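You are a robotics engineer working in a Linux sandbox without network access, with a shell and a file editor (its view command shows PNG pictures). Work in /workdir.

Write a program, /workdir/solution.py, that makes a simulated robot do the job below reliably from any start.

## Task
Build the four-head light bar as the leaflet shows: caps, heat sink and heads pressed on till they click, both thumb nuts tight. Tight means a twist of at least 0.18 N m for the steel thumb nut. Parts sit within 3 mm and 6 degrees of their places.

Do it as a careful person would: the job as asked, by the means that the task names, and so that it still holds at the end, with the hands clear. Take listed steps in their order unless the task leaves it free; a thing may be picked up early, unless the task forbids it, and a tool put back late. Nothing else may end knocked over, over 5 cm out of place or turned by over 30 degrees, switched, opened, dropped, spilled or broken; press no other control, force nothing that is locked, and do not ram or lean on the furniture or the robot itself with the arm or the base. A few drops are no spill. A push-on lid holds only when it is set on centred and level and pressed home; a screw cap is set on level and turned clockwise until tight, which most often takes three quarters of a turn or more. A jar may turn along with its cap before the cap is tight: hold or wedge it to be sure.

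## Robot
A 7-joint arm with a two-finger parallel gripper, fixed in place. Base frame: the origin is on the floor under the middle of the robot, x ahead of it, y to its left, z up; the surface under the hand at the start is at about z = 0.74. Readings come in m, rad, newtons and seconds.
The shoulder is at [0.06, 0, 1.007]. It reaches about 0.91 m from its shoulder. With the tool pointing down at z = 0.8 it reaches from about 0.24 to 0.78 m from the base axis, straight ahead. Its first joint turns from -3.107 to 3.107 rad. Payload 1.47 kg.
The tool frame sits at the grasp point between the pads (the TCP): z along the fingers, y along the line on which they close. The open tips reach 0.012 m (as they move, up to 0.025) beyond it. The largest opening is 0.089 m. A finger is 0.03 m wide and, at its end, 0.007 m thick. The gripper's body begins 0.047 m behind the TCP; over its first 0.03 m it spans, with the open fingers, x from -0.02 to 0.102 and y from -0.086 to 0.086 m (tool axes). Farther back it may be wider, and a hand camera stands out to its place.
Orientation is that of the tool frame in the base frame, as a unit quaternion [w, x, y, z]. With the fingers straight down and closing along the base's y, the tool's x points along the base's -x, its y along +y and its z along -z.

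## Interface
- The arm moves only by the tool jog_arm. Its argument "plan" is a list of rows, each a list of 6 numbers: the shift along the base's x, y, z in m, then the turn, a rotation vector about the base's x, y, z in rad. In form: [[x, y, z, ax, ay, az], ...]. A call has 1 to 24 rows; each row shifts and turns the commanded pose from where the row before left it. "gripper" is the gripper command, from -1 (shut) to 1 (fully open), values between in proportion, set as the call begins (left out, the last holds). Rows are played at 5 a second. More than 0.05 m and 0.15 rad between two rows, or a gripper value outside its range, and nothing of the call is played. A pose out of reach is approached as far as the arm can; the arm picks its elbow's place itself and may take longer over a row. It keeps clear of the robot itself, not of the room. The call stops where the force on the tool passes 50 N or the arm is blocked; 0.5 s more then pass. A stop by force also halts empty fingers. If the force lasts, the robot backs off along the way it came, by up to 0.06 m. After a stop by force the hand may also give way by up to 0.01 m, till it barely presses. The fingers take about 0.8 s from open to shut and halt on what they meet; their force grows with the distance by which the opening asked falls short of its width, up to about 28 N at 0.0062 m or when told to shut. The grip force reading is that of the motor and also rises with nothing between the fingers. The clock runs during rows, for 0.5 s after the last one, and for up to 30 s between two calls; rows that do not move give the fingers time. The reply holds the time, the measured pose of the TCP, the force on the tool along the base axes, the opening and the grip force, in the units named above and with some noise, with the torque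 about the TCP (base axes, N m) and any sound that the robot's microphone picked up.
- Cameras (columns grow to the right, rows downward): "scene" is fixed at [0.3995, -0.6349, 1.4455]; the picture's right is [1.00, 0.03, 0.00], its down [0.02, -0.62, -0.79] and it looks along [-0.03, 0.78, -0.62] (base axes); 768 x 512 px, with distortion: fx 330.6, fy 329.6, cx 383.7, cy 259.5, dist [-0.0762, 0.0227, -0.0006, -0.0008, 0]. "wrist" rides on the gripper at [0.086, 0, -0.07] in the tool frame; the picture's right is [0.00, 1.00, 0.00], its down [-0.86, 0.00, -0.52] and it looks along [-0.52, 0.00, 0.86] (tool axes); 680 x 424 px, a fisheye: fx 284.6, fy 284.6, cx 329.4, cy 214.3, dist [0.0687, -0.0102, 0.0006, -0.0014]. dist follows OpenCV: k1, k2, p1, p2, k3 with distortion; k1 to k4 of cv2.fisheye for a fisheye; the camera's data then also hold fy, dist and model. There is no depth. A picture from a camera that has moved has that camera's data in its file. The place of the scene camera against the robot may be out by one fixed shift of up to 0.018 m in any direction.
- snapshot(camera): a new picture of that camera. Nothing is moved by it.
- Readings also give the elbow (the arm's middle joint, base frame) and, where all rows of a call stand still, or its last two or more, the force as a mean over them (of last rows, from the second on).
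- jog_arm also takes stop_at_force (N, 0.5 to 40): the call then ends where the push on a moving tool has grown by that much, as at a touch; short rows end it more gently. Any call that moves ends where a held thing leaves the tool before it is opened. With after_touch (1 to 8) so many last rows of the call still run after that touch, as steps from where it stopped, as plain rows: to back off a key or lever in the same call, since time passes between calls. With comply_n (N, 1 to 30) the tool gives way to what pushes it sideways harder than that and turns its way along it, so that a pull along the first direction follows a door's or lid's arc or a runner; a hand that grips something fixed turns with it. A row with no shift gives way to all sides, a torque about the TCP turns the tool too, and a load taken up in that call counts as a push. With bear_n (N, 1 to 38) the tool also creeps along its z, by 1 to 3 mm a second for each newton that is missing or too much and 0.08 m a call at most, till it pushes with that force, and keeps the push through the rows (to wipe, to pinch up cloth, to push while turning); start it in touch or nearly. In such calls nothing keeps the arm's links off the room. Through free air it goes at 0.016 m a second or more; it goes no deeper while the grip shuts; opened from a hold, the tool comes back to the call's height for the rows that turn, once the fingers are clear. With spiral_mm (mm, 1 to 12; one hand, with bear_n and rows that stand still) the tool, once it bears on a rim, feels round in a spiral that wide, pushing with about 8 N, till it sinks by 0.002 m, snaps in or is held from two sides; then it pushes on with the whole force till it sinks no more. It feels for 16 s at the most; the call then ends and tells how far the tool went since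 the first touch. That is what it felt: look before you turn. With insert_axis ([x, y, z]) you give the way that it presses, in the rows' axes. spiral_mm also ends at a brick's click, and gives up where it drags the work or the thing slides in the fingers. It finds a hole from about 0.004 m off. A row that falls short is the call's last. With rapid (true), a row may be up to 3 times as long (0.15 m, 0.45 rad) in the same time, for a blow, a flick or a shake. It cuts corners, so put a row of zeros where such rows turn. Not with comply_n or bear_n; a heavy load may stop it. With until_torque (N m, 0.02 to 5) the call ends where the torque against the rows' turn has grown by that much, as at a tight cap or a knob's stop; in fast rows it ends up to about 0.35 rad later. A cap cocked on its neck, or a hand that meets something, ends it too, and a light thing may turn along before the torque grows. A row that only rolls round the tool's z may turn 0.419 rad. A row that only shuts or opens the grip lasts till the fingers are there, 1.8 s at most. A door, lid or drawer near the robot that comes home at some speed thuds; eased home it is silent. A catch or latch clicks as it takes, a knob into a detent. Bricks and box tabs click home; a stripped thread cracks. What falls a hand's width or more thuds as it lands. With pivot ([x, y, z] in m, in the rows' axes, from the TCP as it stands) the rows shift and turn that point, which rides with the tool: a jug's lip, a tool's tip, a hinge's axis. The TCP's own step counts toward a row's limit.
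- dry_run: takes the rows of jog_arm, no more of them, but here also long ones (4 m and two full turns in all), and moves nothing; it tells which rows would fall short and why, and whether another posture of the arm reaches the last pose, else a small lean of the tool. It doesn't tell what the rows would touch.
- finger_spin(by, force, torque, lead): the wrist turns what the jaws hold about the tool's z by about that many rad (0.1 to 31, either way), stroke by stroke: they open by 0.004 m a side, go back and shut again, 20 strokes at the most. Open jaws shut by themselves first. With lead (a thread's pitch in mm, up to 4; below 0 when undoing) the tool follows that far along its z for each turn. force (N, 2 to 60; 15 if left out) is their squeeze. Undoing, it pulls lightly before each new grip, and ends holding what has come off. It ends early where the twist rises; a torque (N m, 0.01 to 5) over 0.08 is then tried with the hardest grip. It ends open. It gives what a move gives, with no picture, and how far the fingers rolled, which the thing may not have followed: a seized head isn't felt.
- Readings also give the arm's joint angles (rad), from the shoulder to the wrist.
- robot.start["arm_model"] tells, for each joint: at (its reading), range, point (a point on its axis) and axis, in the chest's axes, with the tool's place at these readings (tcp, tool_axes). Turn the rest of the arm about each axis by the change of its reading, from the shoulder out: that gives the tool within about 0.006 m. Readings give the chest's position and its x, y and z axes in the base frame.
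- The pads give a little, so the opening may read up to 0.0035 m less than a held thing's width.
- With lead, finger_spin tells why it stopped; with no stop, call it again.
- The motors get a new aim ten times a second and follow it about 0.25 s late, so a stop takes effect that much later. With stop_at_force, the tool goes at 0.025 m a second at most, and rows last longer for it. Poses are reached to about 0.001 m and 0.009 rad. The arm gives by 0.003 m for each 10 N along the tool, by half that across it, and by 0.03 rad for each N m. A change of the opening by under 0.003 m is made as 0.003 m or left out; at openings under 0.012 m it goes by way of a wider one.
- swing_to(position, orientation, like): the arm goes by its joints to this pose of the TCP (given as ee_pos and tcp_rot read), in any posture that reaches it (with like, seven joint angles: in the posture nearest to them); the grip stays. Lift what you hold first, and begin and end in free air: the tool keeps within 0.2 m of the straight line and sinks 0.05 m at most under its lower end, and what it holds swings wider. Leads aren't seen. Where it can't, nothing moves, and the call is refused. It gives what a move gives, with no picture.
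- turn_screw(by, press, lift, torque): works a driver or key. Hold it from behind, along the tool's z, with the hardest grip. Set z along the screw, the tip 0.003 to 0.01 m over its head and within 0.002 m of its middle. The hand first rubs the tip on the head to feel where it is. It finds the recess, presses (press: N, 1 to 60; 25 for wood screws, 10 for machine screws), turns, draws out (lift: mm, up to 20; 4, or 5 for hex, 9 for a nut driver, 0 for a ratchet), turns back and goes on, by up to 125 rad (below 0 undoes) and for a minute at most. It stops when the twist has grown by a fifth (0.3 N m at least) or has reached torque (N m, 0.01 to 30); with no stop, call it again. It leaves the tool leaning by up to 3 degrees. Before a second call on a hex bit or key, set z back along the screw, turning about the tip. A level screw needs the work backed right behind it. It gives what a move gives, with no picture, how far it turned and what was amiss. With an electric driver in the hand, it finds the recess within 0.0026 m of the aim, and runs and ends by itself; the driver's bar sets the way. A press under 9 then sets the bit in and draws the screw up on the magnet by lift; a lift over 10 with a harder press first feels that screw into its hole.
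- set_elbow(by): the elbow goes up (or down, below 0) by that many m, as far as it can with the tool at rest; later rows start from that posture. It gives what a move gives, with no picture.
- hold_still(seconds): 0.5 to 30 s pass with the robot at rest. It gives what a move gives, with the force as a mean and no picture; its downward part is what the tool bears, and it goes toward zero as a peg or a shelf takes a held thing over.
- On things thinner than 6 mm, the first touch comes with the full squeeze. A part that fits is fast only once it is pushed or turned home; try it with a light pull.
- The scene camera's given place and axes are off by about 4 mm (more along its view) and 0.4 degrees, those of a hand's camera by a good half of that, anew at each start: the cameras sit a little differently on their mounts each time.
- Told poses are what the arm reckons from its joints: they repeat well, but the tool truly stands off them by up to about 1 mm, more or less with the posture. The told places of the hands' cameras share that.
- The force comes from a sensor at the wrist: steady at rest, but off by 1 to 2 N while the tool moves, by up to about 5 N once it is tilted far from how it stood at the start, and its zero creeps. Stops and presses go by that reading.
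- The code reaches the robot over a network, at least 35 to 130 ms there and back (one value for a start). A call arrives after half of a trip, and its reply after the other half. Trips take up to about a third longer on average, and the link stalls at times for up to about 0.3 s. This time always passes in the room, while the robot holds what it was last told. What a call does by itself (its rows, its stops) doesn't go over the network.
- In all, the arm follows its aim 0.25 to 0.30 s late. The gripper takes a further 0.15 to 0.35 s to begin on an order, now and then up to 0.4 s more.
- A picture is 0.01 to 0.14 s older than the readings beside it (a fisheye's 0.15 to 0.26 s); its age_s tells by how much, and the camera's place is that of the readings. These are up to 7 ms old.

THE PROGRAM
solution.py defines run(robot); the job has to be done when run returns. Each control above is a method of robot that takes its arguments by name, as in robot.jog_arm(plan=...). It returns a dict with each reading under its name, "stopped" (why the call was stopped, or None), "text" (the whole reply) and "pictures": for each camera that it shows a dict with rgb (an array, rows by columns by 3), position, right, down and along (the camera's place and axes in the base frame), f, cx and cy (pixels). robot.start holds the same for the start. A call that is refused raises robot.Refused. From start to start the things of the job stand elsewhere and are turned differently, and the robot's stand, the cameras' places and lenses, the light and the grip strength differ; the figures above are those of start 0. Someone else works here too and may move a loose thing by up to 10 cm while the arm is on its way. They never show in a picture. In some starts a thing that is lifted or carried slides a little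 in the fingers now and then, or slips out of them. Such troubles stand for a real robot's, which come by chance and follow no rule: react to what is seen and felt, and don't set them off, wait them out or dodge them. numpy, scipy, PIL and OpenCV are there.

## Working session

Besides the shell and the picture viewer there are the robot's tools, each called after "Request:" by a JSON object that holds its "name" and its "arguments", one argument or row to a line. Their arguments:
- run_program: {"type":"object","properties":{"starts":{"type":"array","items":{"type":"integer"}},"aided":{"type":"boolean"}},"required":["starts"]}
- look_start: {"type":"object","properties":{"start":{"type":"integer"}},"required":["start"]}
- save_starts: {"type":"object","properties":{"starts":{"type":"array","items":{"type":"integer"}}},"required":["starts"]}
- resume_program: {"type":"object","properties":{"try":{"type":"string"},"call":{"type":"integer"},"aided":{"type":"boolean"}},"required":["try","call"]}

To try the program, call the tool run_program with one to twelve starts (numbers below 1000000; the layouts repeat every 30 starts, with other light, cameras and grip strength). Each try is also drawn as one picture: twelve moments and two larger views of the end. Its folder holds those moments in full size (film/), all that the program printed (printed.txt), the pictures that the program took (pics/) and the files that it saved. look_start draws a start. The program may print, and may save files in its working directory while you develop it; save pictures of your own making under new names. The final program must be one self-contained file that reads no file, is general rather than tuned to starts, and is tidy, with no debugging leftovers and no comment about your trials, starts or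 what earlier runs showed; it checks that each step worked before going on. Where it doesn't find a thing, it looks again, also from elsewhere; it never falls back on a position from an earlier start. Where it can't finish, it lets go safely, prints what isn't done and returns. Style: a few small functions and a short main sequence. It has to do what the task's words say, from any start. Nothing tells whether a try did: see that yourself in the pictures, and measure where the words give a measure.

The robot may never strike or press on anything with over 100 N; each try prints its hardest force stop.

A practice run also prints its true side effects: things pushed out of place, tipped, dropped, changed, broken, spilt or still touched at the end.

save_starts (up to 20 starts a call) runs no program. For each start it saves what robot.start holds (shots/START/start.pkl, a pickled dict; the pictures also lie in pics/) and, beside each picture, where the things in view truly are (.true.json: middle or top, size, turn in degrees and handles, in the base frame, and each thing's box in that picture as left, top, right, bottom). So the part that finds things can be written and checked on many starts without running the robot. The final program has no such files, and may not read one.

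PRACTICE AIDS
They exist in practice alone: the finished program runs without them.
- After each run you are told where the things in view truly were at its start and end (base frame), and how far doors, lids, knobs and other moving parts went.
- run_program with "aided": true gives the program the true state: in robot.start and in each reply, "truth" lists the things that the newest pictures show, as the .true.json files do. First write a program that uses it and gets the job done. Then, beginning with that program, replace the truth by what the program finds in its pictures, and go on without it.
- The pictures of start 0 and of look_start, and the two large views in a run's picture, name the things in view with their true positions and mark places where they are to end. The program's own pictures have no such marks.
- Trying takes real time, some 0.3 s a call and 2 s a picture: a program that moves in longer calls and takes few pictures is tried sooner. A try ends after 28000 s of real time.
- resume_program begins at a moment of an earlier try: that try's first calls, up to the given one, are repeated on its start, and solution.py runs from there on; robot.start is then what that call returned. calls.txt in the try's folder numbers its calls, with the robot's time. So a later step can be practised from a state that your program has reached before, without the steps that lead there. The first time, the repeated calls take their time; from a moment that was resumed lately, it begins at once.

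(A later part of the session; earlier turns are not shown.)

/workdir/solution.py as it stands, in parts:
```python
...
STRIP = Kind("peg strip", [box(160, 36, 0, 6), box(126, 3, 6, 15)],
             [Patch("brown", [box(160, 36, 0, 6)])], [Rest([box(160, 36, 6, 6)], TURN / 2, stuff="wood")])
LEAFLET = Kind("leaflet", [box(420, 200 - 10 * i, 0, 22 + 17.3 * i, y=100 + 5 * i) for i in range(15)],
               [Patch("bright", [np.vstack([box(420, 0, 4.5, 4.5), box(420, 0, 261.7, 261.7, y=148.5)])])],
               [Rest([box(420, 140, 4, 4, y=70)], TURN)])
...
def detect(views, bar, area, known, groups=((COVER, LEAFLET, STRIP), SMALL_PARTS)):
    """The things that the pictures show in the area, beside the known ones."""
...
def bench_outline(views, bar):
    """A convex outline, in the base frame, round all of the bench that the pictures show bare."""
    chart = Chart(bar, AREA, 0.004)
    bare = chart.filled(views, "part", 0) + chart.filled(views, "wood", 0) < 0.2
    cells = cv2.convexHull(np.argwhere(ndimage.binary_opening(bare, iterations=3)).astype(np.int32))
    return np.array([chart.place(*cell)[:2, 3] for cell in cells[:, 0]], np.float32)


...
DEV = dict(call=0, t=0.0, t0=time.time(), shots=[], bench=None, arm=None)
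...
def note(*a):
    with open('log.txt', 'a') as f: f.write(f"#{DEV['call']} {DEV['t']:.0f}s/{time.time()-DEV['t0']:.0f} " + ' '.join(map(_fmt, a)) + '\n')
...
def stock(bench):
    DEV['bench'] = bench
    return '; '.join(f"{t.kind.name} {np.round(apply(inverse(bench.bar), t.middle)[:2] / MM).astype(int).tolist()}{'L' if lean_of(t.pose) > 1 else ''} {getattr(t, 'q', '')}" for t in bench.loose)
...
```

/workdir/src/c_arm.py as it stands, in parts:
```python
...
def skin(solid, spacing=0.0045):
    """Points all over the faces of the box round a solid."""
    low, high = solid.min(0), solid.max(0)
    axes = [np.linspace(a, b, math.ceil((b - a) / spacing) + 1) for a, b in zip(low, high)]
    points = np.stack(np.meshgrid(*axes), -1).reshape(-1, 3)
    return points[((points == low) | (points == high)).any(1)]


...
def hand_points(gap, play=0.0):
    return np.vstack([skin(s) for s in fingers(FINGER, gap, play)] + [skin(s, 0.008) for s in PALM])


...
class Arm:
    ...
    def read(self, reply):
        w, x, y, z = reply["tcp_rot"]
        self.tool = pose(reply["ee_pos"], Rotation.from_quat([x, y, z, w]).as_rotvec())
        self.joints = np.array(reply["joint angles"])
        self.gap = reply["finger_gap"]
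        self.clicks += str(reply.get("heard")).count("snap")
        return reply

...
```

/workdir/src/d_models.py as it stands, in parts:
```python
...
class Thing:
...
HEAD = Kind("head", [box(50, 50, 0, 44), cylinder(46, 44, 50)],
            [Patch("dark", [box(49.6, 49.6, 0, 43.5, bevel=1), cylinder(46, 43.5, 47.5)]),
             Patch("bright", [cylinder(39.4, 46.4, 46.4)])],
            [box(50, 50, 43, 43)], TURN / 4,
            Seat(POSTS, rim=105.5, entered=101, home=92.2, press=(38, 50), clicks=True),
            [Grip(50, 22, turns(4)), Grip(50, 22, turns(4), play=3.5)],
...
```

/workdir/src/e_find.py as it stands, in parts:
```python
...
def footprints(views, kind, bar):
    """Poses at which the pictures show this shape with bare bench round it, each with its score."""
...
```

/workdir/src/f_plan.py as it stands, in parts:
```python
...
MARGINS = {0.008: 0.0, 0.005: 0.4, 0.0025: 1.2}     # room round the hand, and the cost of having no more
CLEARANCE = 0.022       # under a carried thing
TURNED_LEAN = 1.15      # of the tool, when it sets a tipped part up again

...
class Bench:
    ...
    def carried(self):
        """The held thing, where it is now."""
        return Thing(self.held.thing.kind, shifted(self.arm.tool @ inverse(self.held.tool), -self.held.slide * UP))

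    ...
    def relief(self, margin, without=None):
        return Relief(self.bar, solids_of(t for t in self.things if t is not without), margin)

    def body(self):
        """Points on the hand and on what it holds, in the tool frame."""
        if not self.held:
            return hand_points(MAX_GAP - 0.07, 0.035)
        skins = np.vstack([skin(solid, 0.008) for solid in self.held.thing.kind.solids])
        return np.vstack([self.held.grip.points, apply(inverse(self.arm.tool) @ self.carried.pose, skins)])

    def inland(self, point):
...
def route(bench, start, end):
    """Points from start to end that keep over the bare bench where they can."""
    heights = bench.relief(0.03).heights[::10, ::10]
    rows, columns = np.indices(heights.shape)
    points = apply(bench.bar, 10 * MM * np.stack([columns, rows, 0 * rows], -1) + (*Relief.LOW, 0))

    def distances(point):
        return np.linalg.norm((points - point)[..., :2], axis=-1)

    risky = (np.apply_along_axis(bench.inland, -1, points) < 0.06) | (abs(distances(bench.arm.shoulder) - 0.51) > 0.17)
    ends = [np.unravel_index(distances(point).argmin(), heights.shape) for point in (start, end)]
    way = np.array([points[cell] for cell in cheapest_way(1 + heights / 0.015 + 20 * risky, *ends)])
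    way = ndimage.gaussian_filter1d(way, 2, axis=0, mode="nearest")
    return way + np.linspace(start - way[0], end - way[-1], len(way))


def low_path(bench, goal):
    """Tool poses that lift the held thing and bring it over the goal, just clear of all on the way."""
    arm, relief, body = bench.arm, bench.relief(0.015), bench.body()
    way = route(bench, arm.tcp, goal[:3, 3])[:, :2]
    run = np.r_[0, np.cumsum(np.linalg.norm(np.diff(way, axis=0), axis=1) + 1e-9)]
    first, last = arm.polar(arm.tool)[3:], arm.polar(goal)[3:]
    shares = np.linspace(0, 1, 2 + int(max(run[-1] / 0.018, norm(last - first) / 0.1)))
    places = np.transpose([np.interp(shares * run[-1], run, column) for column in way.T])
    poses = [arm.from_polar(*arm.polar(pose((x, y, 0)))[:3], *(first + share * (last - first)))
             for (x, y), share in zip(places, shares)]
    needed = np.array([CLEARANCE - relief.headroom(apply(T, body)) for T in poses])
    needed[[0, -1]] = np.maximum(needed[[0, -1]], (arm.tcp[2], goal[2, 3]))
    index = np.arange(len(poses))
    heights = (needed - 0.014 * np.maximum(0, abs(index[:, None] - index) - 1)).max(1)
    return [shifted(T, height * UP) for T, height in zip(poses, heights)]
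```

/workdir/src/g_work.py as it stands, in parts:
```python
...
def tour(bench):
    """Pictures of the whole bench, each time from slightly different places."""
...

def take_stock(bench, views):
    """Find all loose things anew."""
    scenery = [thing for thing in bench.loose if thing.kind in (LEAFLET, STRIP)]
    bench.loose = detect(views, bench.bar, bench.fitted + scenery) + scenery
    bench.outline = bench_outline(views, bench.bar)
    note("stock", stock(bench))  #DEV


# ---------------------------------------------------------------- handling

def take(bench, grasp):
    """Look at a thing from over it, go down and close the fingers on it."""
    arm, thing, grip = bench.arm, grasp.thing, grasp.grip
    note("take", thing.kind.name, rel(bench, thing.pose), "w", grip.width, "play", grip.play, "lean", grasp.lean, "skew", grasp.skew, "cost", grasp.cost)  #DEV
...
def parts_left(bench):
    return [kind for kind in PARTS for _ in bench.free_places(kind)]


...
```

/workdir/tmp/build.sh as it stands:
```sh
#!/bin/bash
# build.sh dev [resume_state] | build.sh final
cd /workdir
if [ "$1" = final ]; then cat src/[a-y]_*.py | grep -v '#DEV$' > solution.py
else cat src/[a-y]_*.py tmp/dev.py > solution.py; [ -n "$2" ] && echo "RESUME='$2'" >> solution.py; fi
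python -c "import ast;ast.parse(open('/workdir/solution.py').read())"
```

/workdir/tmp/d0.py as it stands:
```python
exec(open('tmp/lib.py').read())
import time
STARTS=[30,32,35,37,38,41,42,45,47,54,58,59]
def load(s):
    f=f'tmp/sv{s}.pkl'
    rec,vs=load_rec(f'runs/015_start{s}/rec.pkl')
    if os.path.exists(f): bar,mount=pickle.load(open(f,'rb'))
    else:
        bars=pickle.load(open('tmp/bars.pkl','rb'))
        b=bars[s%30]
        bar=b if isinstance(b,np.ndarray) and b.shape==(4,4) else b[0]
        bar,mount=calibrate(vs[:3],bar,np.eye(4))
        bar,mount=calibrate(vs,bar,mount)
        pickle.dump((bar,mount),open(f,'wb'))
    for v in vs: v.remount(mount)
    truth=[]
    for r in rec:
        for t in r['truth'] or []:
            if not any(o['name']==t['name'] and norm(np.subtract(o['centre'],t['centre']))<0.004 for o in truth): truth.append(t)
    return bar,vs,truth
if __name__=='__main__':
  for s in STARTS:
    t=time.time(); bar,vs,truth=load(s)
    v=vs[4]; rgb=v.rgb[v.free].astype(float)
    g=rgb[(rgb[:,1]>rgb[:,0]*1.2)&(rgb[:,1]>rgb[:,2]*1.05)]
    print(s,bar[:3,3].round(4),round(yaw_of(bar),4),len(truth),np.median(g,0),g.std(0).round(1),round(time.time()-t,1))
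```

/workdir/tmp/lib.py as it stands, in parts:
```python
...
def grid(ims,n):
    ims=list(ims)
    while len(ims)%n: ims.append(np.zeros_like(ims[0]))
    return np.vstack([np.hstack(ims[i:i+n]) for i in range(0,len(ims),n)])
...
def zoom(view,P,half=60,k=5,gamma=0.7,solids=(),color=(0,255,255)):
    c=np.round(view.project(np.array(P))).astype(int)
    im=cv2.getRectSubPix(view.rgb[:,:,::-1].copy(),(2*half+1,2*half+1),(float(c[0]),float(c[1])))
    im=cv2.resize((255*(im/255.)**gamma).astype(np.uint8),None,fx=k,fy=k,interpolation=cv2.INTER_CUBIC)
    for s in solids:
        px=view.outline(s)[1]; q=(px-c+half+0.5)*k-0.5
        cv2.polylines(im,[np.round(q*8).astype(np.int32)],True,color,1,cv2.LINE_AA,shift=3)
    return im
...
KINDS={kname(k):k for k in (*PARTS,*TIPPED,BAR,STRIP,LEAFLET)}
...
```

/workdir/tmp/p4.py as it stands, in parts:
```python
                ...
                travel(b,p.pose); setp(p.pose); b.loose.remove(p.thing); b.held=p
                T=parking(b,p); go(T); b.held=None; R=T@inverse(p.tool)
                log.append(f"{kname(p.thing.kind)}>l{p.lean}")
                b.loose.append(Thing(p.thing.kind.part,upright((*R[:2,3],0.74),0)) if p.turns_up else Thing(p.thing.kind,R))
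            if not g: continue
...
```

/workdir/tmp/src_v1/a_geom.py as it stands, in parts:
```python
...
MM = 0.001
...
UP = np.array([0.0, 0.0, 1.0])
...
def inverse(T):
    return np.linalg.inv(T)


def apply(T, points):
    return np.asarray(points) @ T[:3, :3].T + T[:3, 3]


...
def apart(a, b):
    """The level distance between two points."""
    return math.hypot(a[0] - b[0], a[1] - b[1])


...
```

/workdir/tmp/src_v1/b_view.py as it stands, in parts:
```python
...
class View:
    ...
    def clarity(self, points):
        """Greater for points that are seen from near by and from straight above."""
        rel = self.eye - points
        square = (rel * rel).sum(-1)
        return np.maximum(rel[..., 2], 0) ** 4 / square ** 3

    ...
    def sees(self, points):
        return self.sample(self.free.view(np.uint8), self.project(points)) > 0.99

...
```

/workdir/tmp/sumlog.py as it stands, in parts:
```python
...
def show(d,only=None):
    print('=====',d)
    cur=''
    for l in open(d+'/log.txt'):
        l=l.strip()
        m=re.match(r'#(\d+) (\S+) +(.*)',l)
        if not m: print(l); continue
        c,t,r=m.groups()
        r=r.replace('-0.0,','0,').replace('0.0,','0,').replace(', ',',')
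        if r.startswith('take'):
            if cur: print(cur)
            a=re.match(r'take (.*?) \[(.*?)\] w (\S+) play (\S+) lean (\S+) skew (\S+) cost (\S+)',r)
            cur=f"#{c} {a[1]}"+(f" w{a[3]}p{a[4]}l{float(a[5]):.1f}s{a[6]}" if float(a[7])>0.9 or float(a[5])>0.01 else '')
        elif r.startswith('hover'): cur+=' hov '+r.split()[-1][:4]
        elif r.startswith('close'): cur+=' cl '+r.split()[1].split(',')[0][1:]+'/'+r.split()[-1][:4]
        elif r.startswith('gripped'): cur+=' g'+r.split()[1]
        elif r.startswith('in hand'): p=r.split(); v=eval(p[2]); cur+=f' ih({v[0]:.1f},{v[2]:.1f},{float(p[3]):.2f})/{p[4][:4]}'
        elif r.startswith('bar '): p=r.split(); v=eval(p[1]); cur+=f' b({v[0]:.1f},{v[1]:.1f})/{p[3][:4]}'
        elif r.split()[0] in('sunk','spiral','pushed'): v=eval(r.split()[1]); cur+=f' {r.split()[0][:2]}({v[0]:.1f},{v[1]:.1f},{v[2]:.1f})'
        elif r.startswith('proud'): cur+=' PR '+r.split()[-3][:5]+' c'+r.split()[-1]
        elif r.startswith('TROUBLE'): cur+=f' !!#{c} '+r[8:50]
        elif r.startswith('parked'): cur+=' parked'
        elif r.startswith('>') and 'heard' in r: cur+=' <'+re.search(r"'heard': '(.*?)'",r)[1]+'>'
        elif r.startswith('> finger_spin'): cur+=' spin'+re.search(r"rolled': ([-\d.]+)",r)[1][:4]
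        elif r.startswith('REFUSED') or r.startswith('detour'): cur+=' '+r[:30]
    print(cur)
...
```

View /workdir/tmp/l.png

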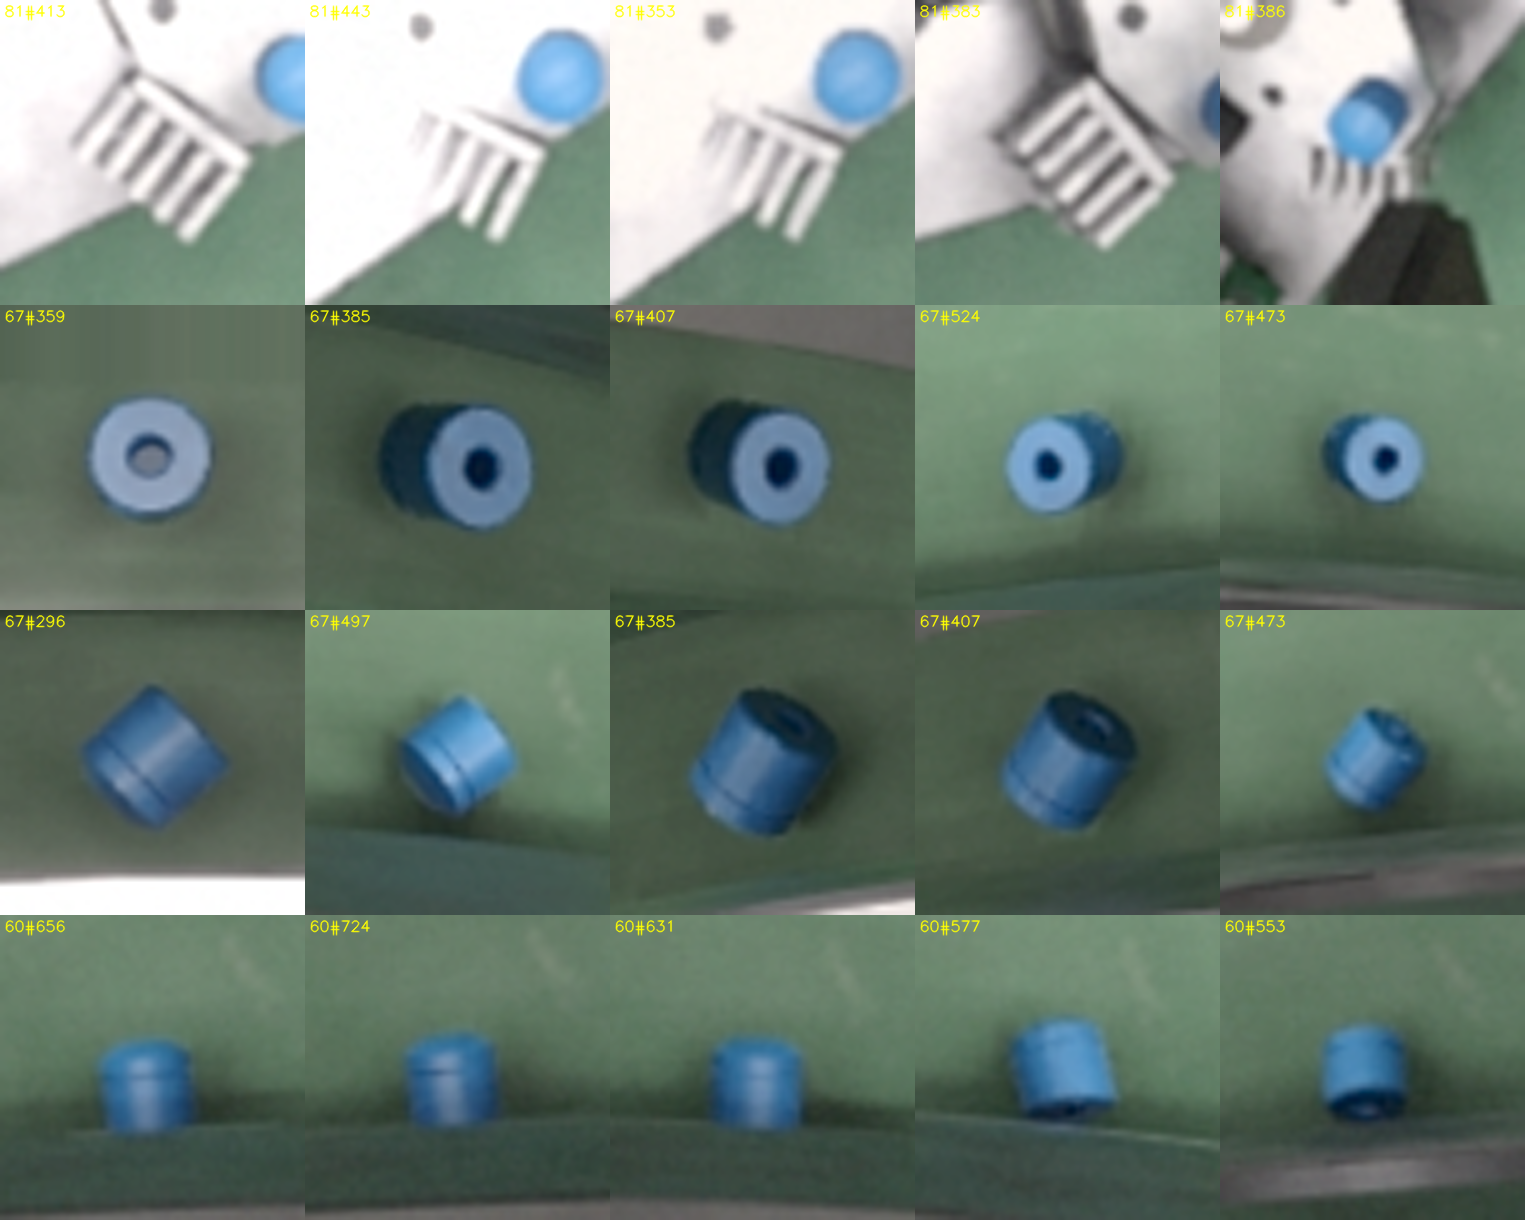

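```bash
cd /workdir && sed -i 's/R=T@inverse(p.tool)/RR=T@inverse(p.tool)/; s/\*R\[:2,3\]/*RR[:2,3]/; s/Thing(p.thing.kind,R))/Thing(p.thing.kind,RR))/' tmp/p4.py && python tmp/p4.py "[30,32,35,37,41,54]"
```

```text
30 19 38s rows 22 49 ['sleeve>l0.3', 'motor unreach 1/12', 'motor>l0.7', 'motor>l0', 'cap>l0.3', 'board>l0.9', 'head>l0.3']
32 19 29s rows 19 39 ['sleeve~0>l0.3', 'sleeve~0>l-0.15', 'motor>l0.3', 'board>l0.8', 'head>l0.15']
35 19 28s rows 18 36 ['motor unreach 1/16', 'motor>l0.7', 'board>l0.3', 'head>l0.6', 'head>l0.45']
37 19 24s rows 19 38 ['motor>l0.3', 'cap>l0.3', 'head>l0.6', 'head>l0.6']
41 19 31s rows 18 41 ['sleeve unreach 1/25', 'sleeve>l0.7', 'motor>l0.45', 'board>l0.45', 'head>l0.3']
54 19 26s rows 21 44 ['sleeve>l0.3', 'motor>l0.45', 'head>l0.6', 'head>l0.15']
```

View /workdir/tmp/l.png

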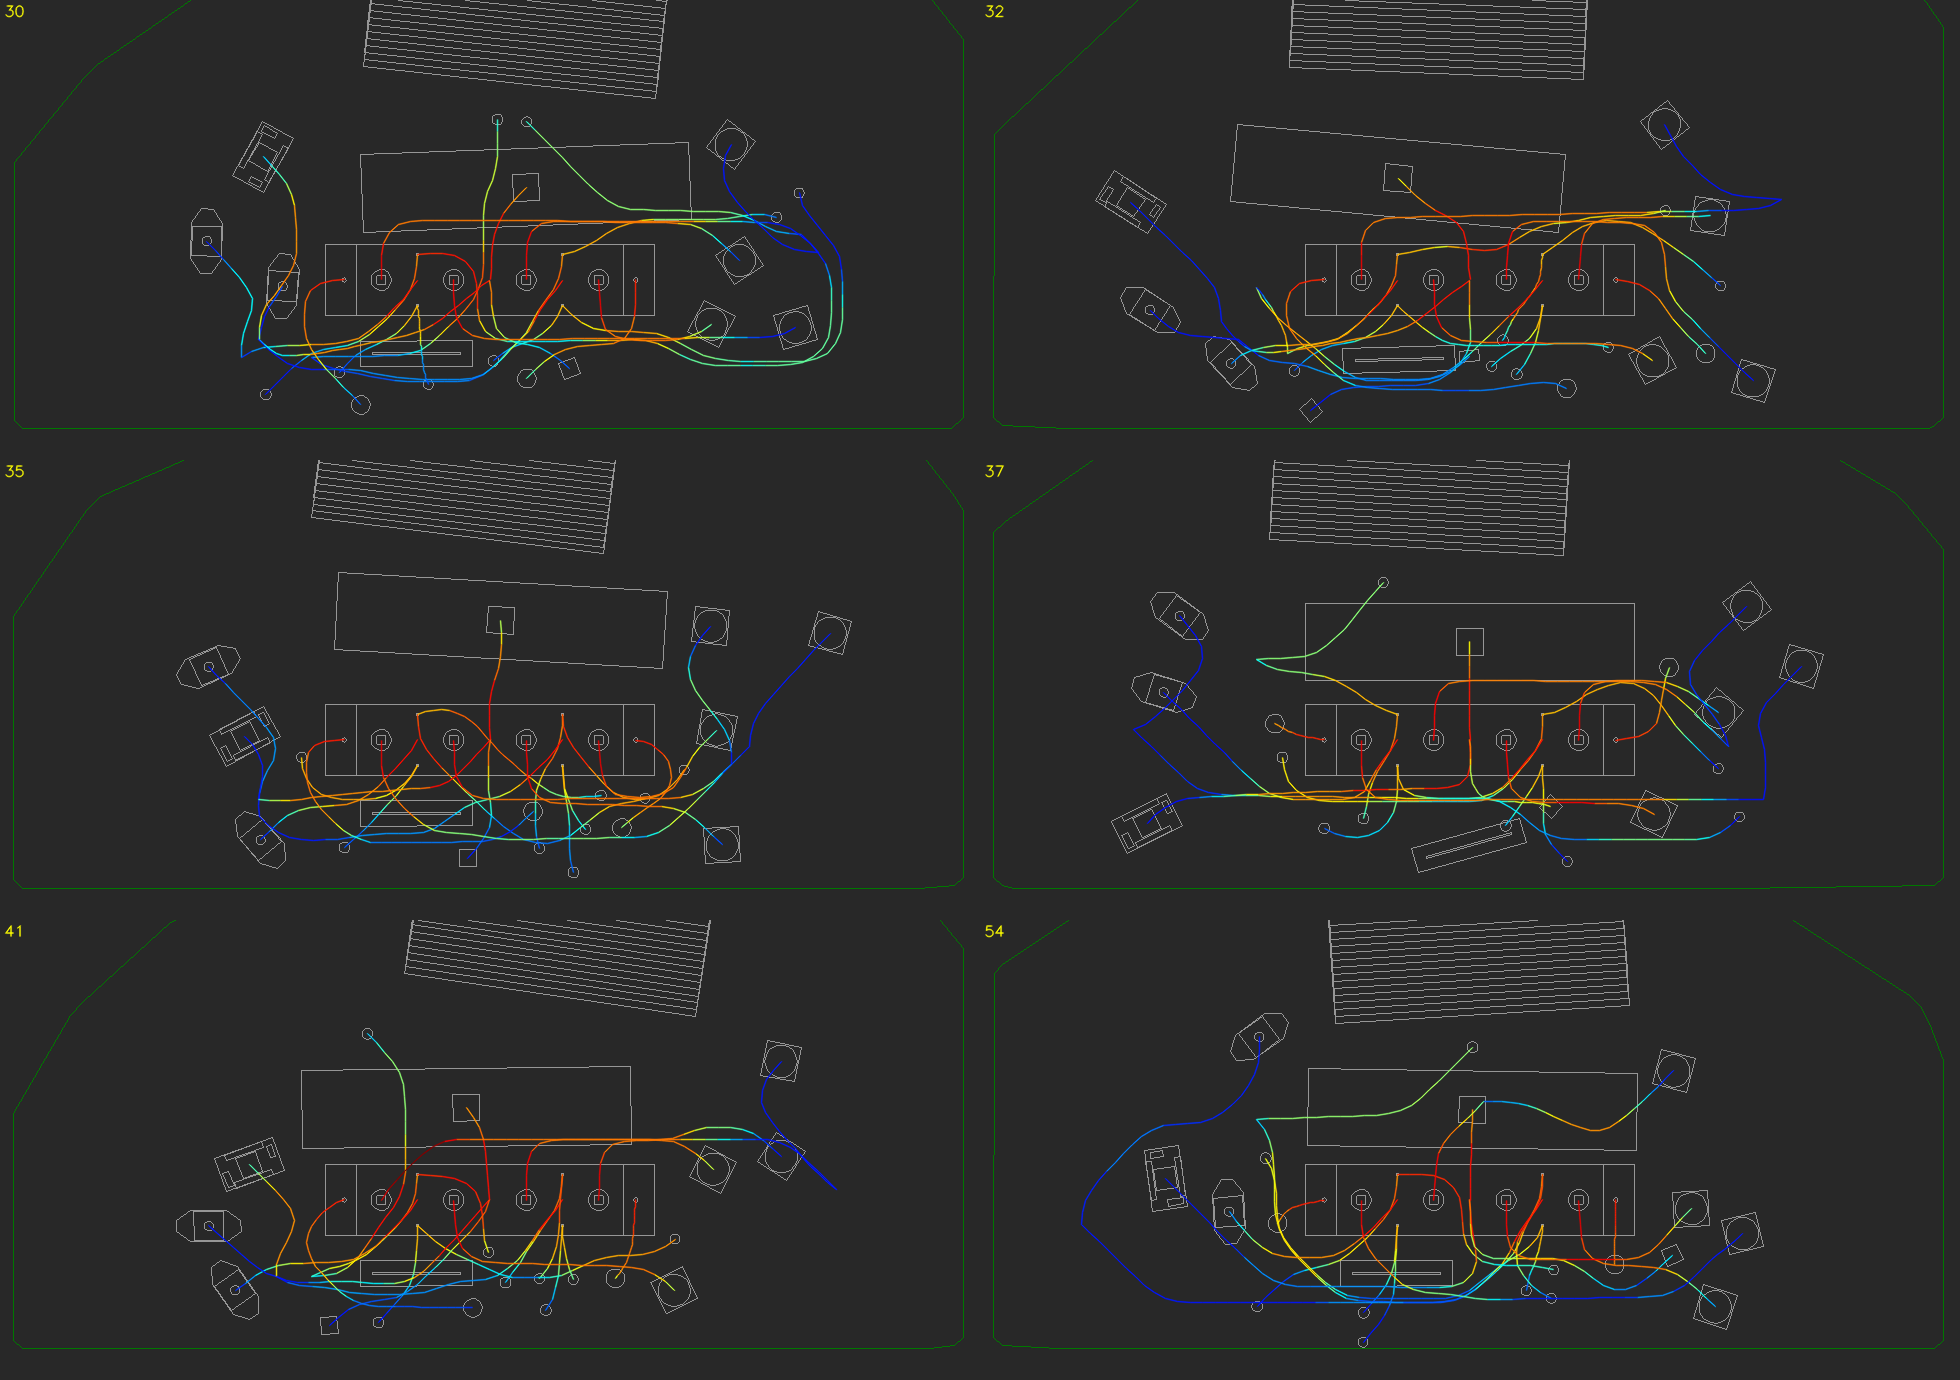

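```bash
cd /workdir && python - <<'E'
p='src/f_plan.py'; s=open(p).read()
s=s.replace('''CLEARANCE = 0.022       # under a carried thing
''','')
s=s.replace('''        skins = np.vstack([skin(solid, 0.008) for solid in self.held.thing.kind.solids])
        return np.vstack([self.held.grip.points, apply(inverse(self.arm.tool) @ self.carried.pose, skins)])
''','''        skins = apply(self.carried.pose, np.vstack([skin(solid, 0.008) for solid in self.held.thing.kind.solids]))
        return np.vstack([hand_points(self.held.grip.width * MM), apply(inverse(self.arm.tool), skins - 0.01 * UP)])
''')
s=s.replace('''"""Points on the hand and on what it holds, in the tool frame."""''','''"""Points on the hand and on what it holds, with some room for that to slide, in the tool frame."""''')
s=s.replace('''    heights = bench.relief(0.03).heights[::10, ::10]
''','''    near, far = (bench.relief(bench.held.grip.width * MM / 2 + margin).heights[::10, ::10] for margin in (0.035, 0.07))
    heights = np.maximum(near, far - 0.06)
''')
s=s.replace("(abs(distances(bench.arm.shoulder) - 0.51) > 0.17)","(abs(distances(bench.arm.shoulder) - 0.49) > 0.19)")
s=s.replace("[CLEARANCE - relief.headroom","[0.012 - relief.headroom")
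s=s.replace("bench.relief(0.015), bench.body()\n    way","bench.relief(0.012), bench.body()\n    way")
open(p,'w').write(s)
E
python tmp/p4.py "[30,32,35,37,41,54]"
```

```text
30 19 42s rows 22 51 ['sleeve>l0.3', 'motor unreach 1/12', 'motor>l0.7', 'motor>l0', 'cap>l0.3', 'board>l0.9', 'head>l0.3']
32 19 27s rows 20 42 ['sleeve~0>l0.3', 'sleeve unreach 1/15', 'sleeve~0>l-0.15', 'motor>l0.3', 'board>l0.8', 'head>l0.15']
35 19 29s rows 18 36 ['motor unreach 1/16', 'motor>l0.7', 'board>l0.3', 'head>l0.6', 'head>l0.45']
37 19 27s rows 19 41 ['motor>l0.3', 'cap>l0.3', 'head>l0.6', 'head>l0.6']
41 19 32s rows 19 45 ['sleeve unreach 1/36', 'sleeve>l0.7', 'motor>l0.45', 'board>l0.45', 'head>l0.3']
54 19 31s rows 22 46 ['sleeve>l0.3', 'motor>l0.45', 'head>l0.6', 'head>l0.15']
```

View /workdir/tmp/l.png

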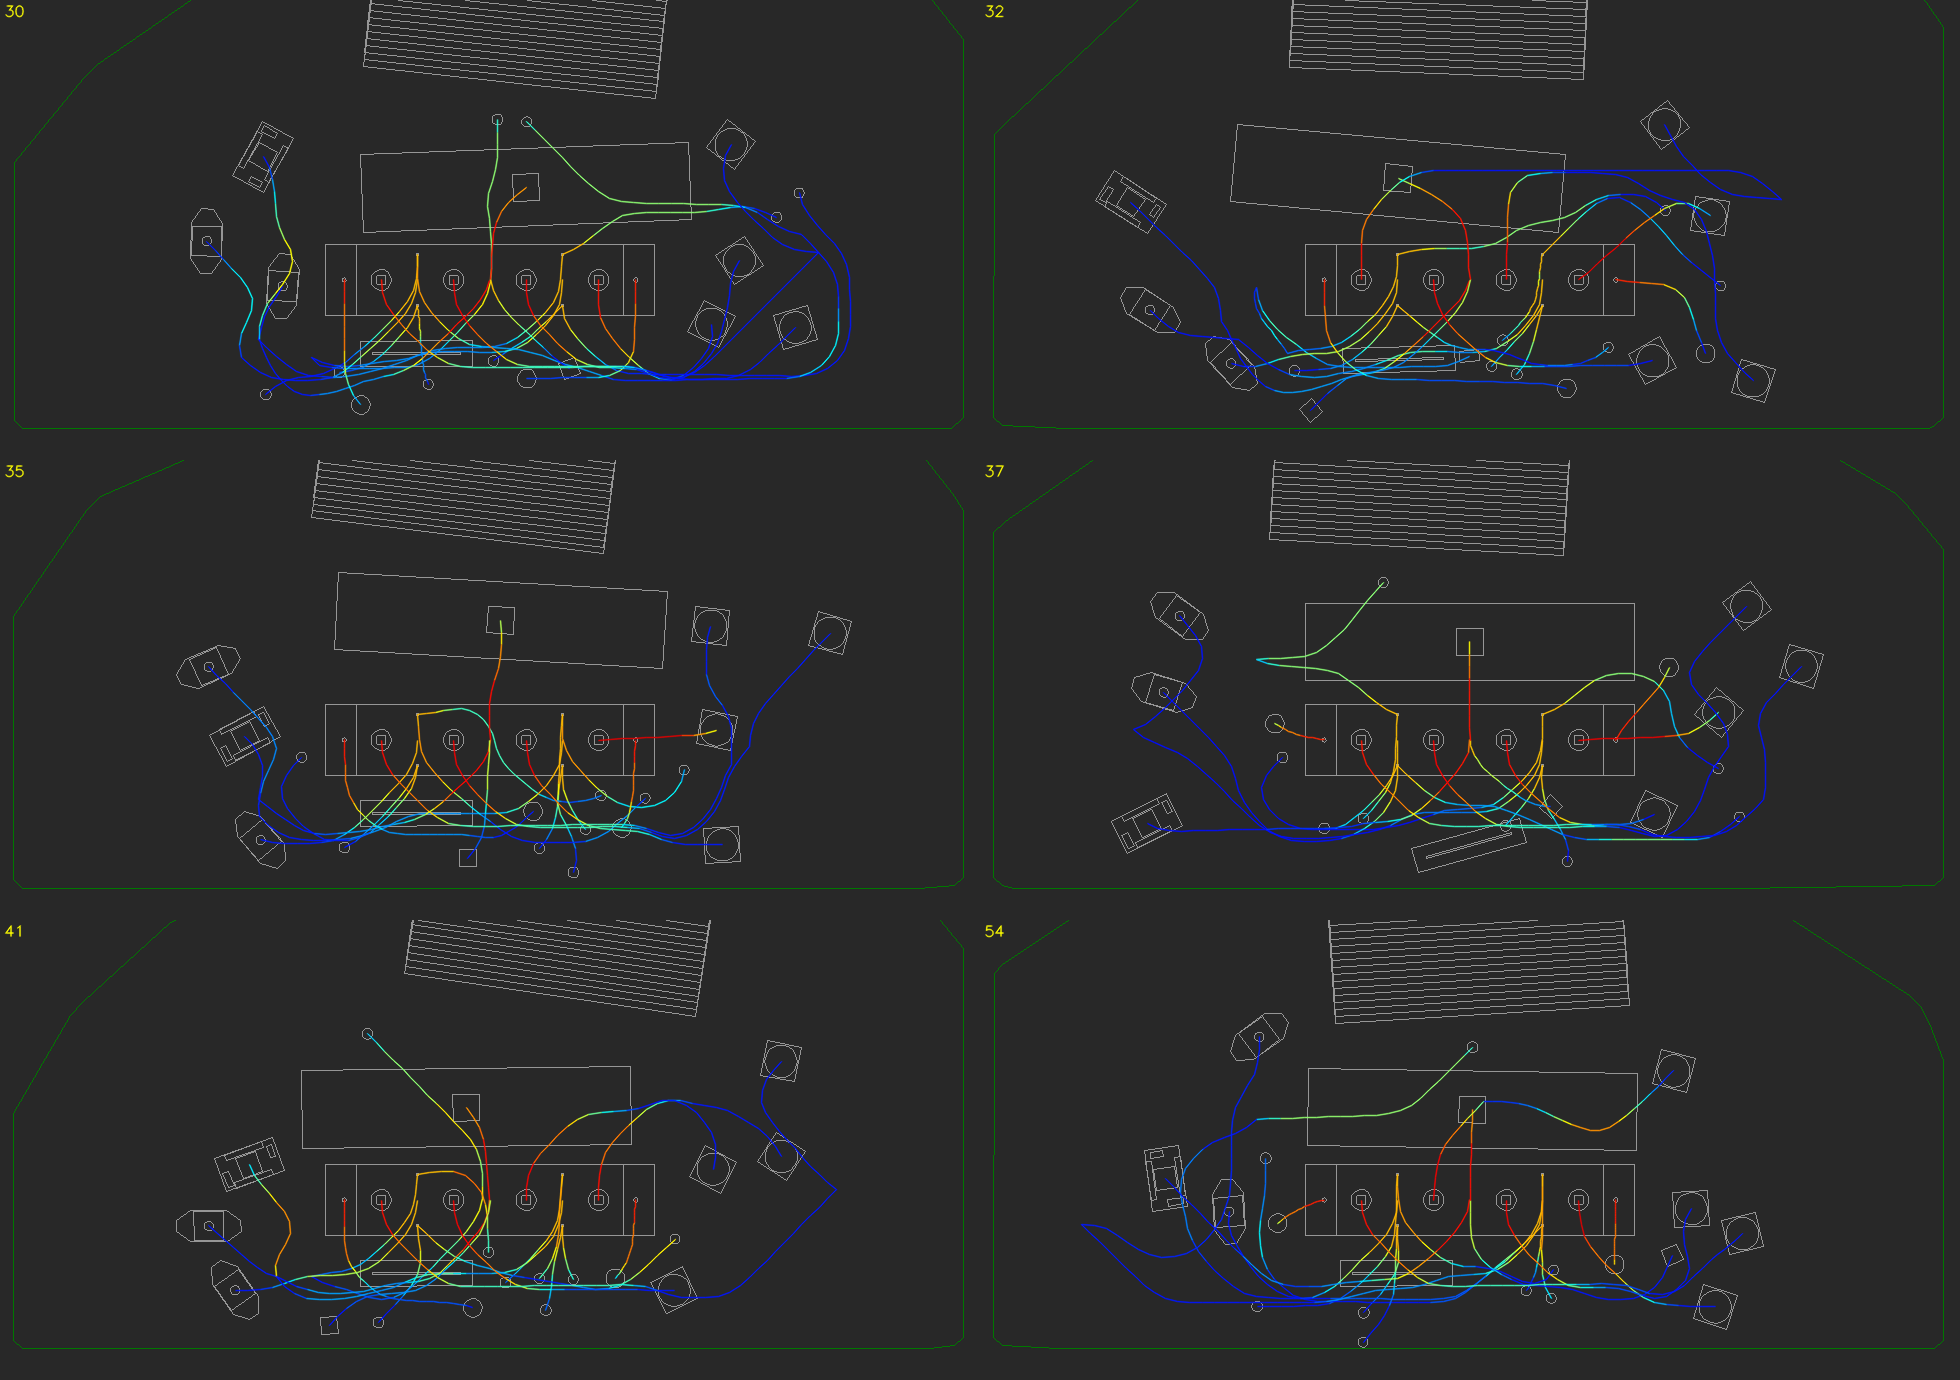

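```bash
cd /workdir && cat > tmp/q4.py <<'E'
exec(open('tmp/d0.py').read().split("if __name__")[0])
bar,vs,truth=load(42)
F=[Thing(KINDS[n],T) for n,T in pickle.load(open('tmp/found42.pkl','rb'))]
for t in truth:
    if 'head' in t['name']:
        d=min(apart(f.middle,t['centre']) for f in F)
        print((apply(inverse(bar),t['centre'])*1e3).round(),round(d,3))
        if d>0.02:
            P=np.array(t['centre']); best=sorted([v for v in vs if v.sees(P[None])[0]],key=lambda v:-v.clarity(P))[:4]
            print([round(float(v.clarity(P)),1) for v in best],[(round(float(s),2),(apply(inverse(bar),T[:3,3])*1e3).round()) for s,T in footprints(vs,HEAD,bar) if apart(T[:3,3],P)<0.05])
            cv2.imwrite('tmp/l.png',grid([zoom(v,P,70,3) for v in best],4))
E
python tmp/q4.py; cp tmp/l.png tmp/l42.png
```

```text
[ 224. -113.   25.] 0.075
[4.0, 0.7, 0.5] [(0.59, array([ 218., -112.,    0.]))]
```

View /workdir/tmp/l42.png

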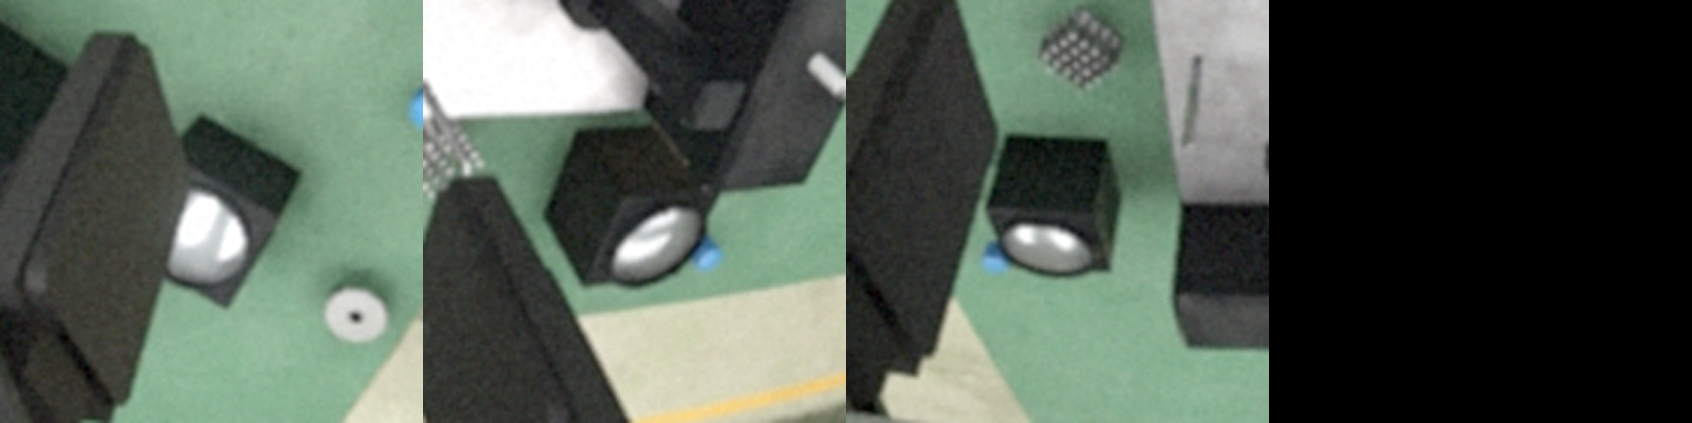

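```bash
cd /workdir && python - <<'E'
p='src/g_work.py'; s=open(p).read()
a=s.index('def take_stock('); b=s.index('# ---------------------------------------------------------------- handling')
s=s[:a]+'''def take_stock(bench, views):
    """Find all loose things anew, and look again from elsewhere if one is missing."""
    scenery = [thing for thing in bench.loose if thing.kind in (LEAFLET, STRIP)]
    bench.loose = detect(views, bench.bar, bench.fitted + scenery) + scenery
    if len(bench.loose) < len(parts_left(bench)) + 2:
        note("short", stock(bench))  #DEV
        views = views + tour(bench)
        bench.loose = detect(views, bench.bar, bench.fitted + scenery) + scenery
    bench.outline = bench_outline(views, bench.bar)
    note("stock", stock(bench))  #DEV


'''+s[b:]
open(p,'w').write(s)
p='tmp/sumlog.py'; s=open(p).read()
s=s.replace("        elif r.startswith('bar ')","        elif r.startswith('slide'): p=r.split(); cur+=f' sl{float(p[1]):.1f}/{p[2][:4]}'\n        elif r.split()[0] in('slip','truth','gap'): cur+=' '+r\n        elif r.startswith('short'): cur+=' SHORT'\n        elif r.startswith('bar ')")
s=s.replace("or float(a[5])>0.01","or abs(float(a[5]))>0.01")
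open(p,'w').write(s)
E
bash tmp/build.sh dev && python -m pyflakes solution.py 2>/dev/null | head
```

```text
(no output)
```

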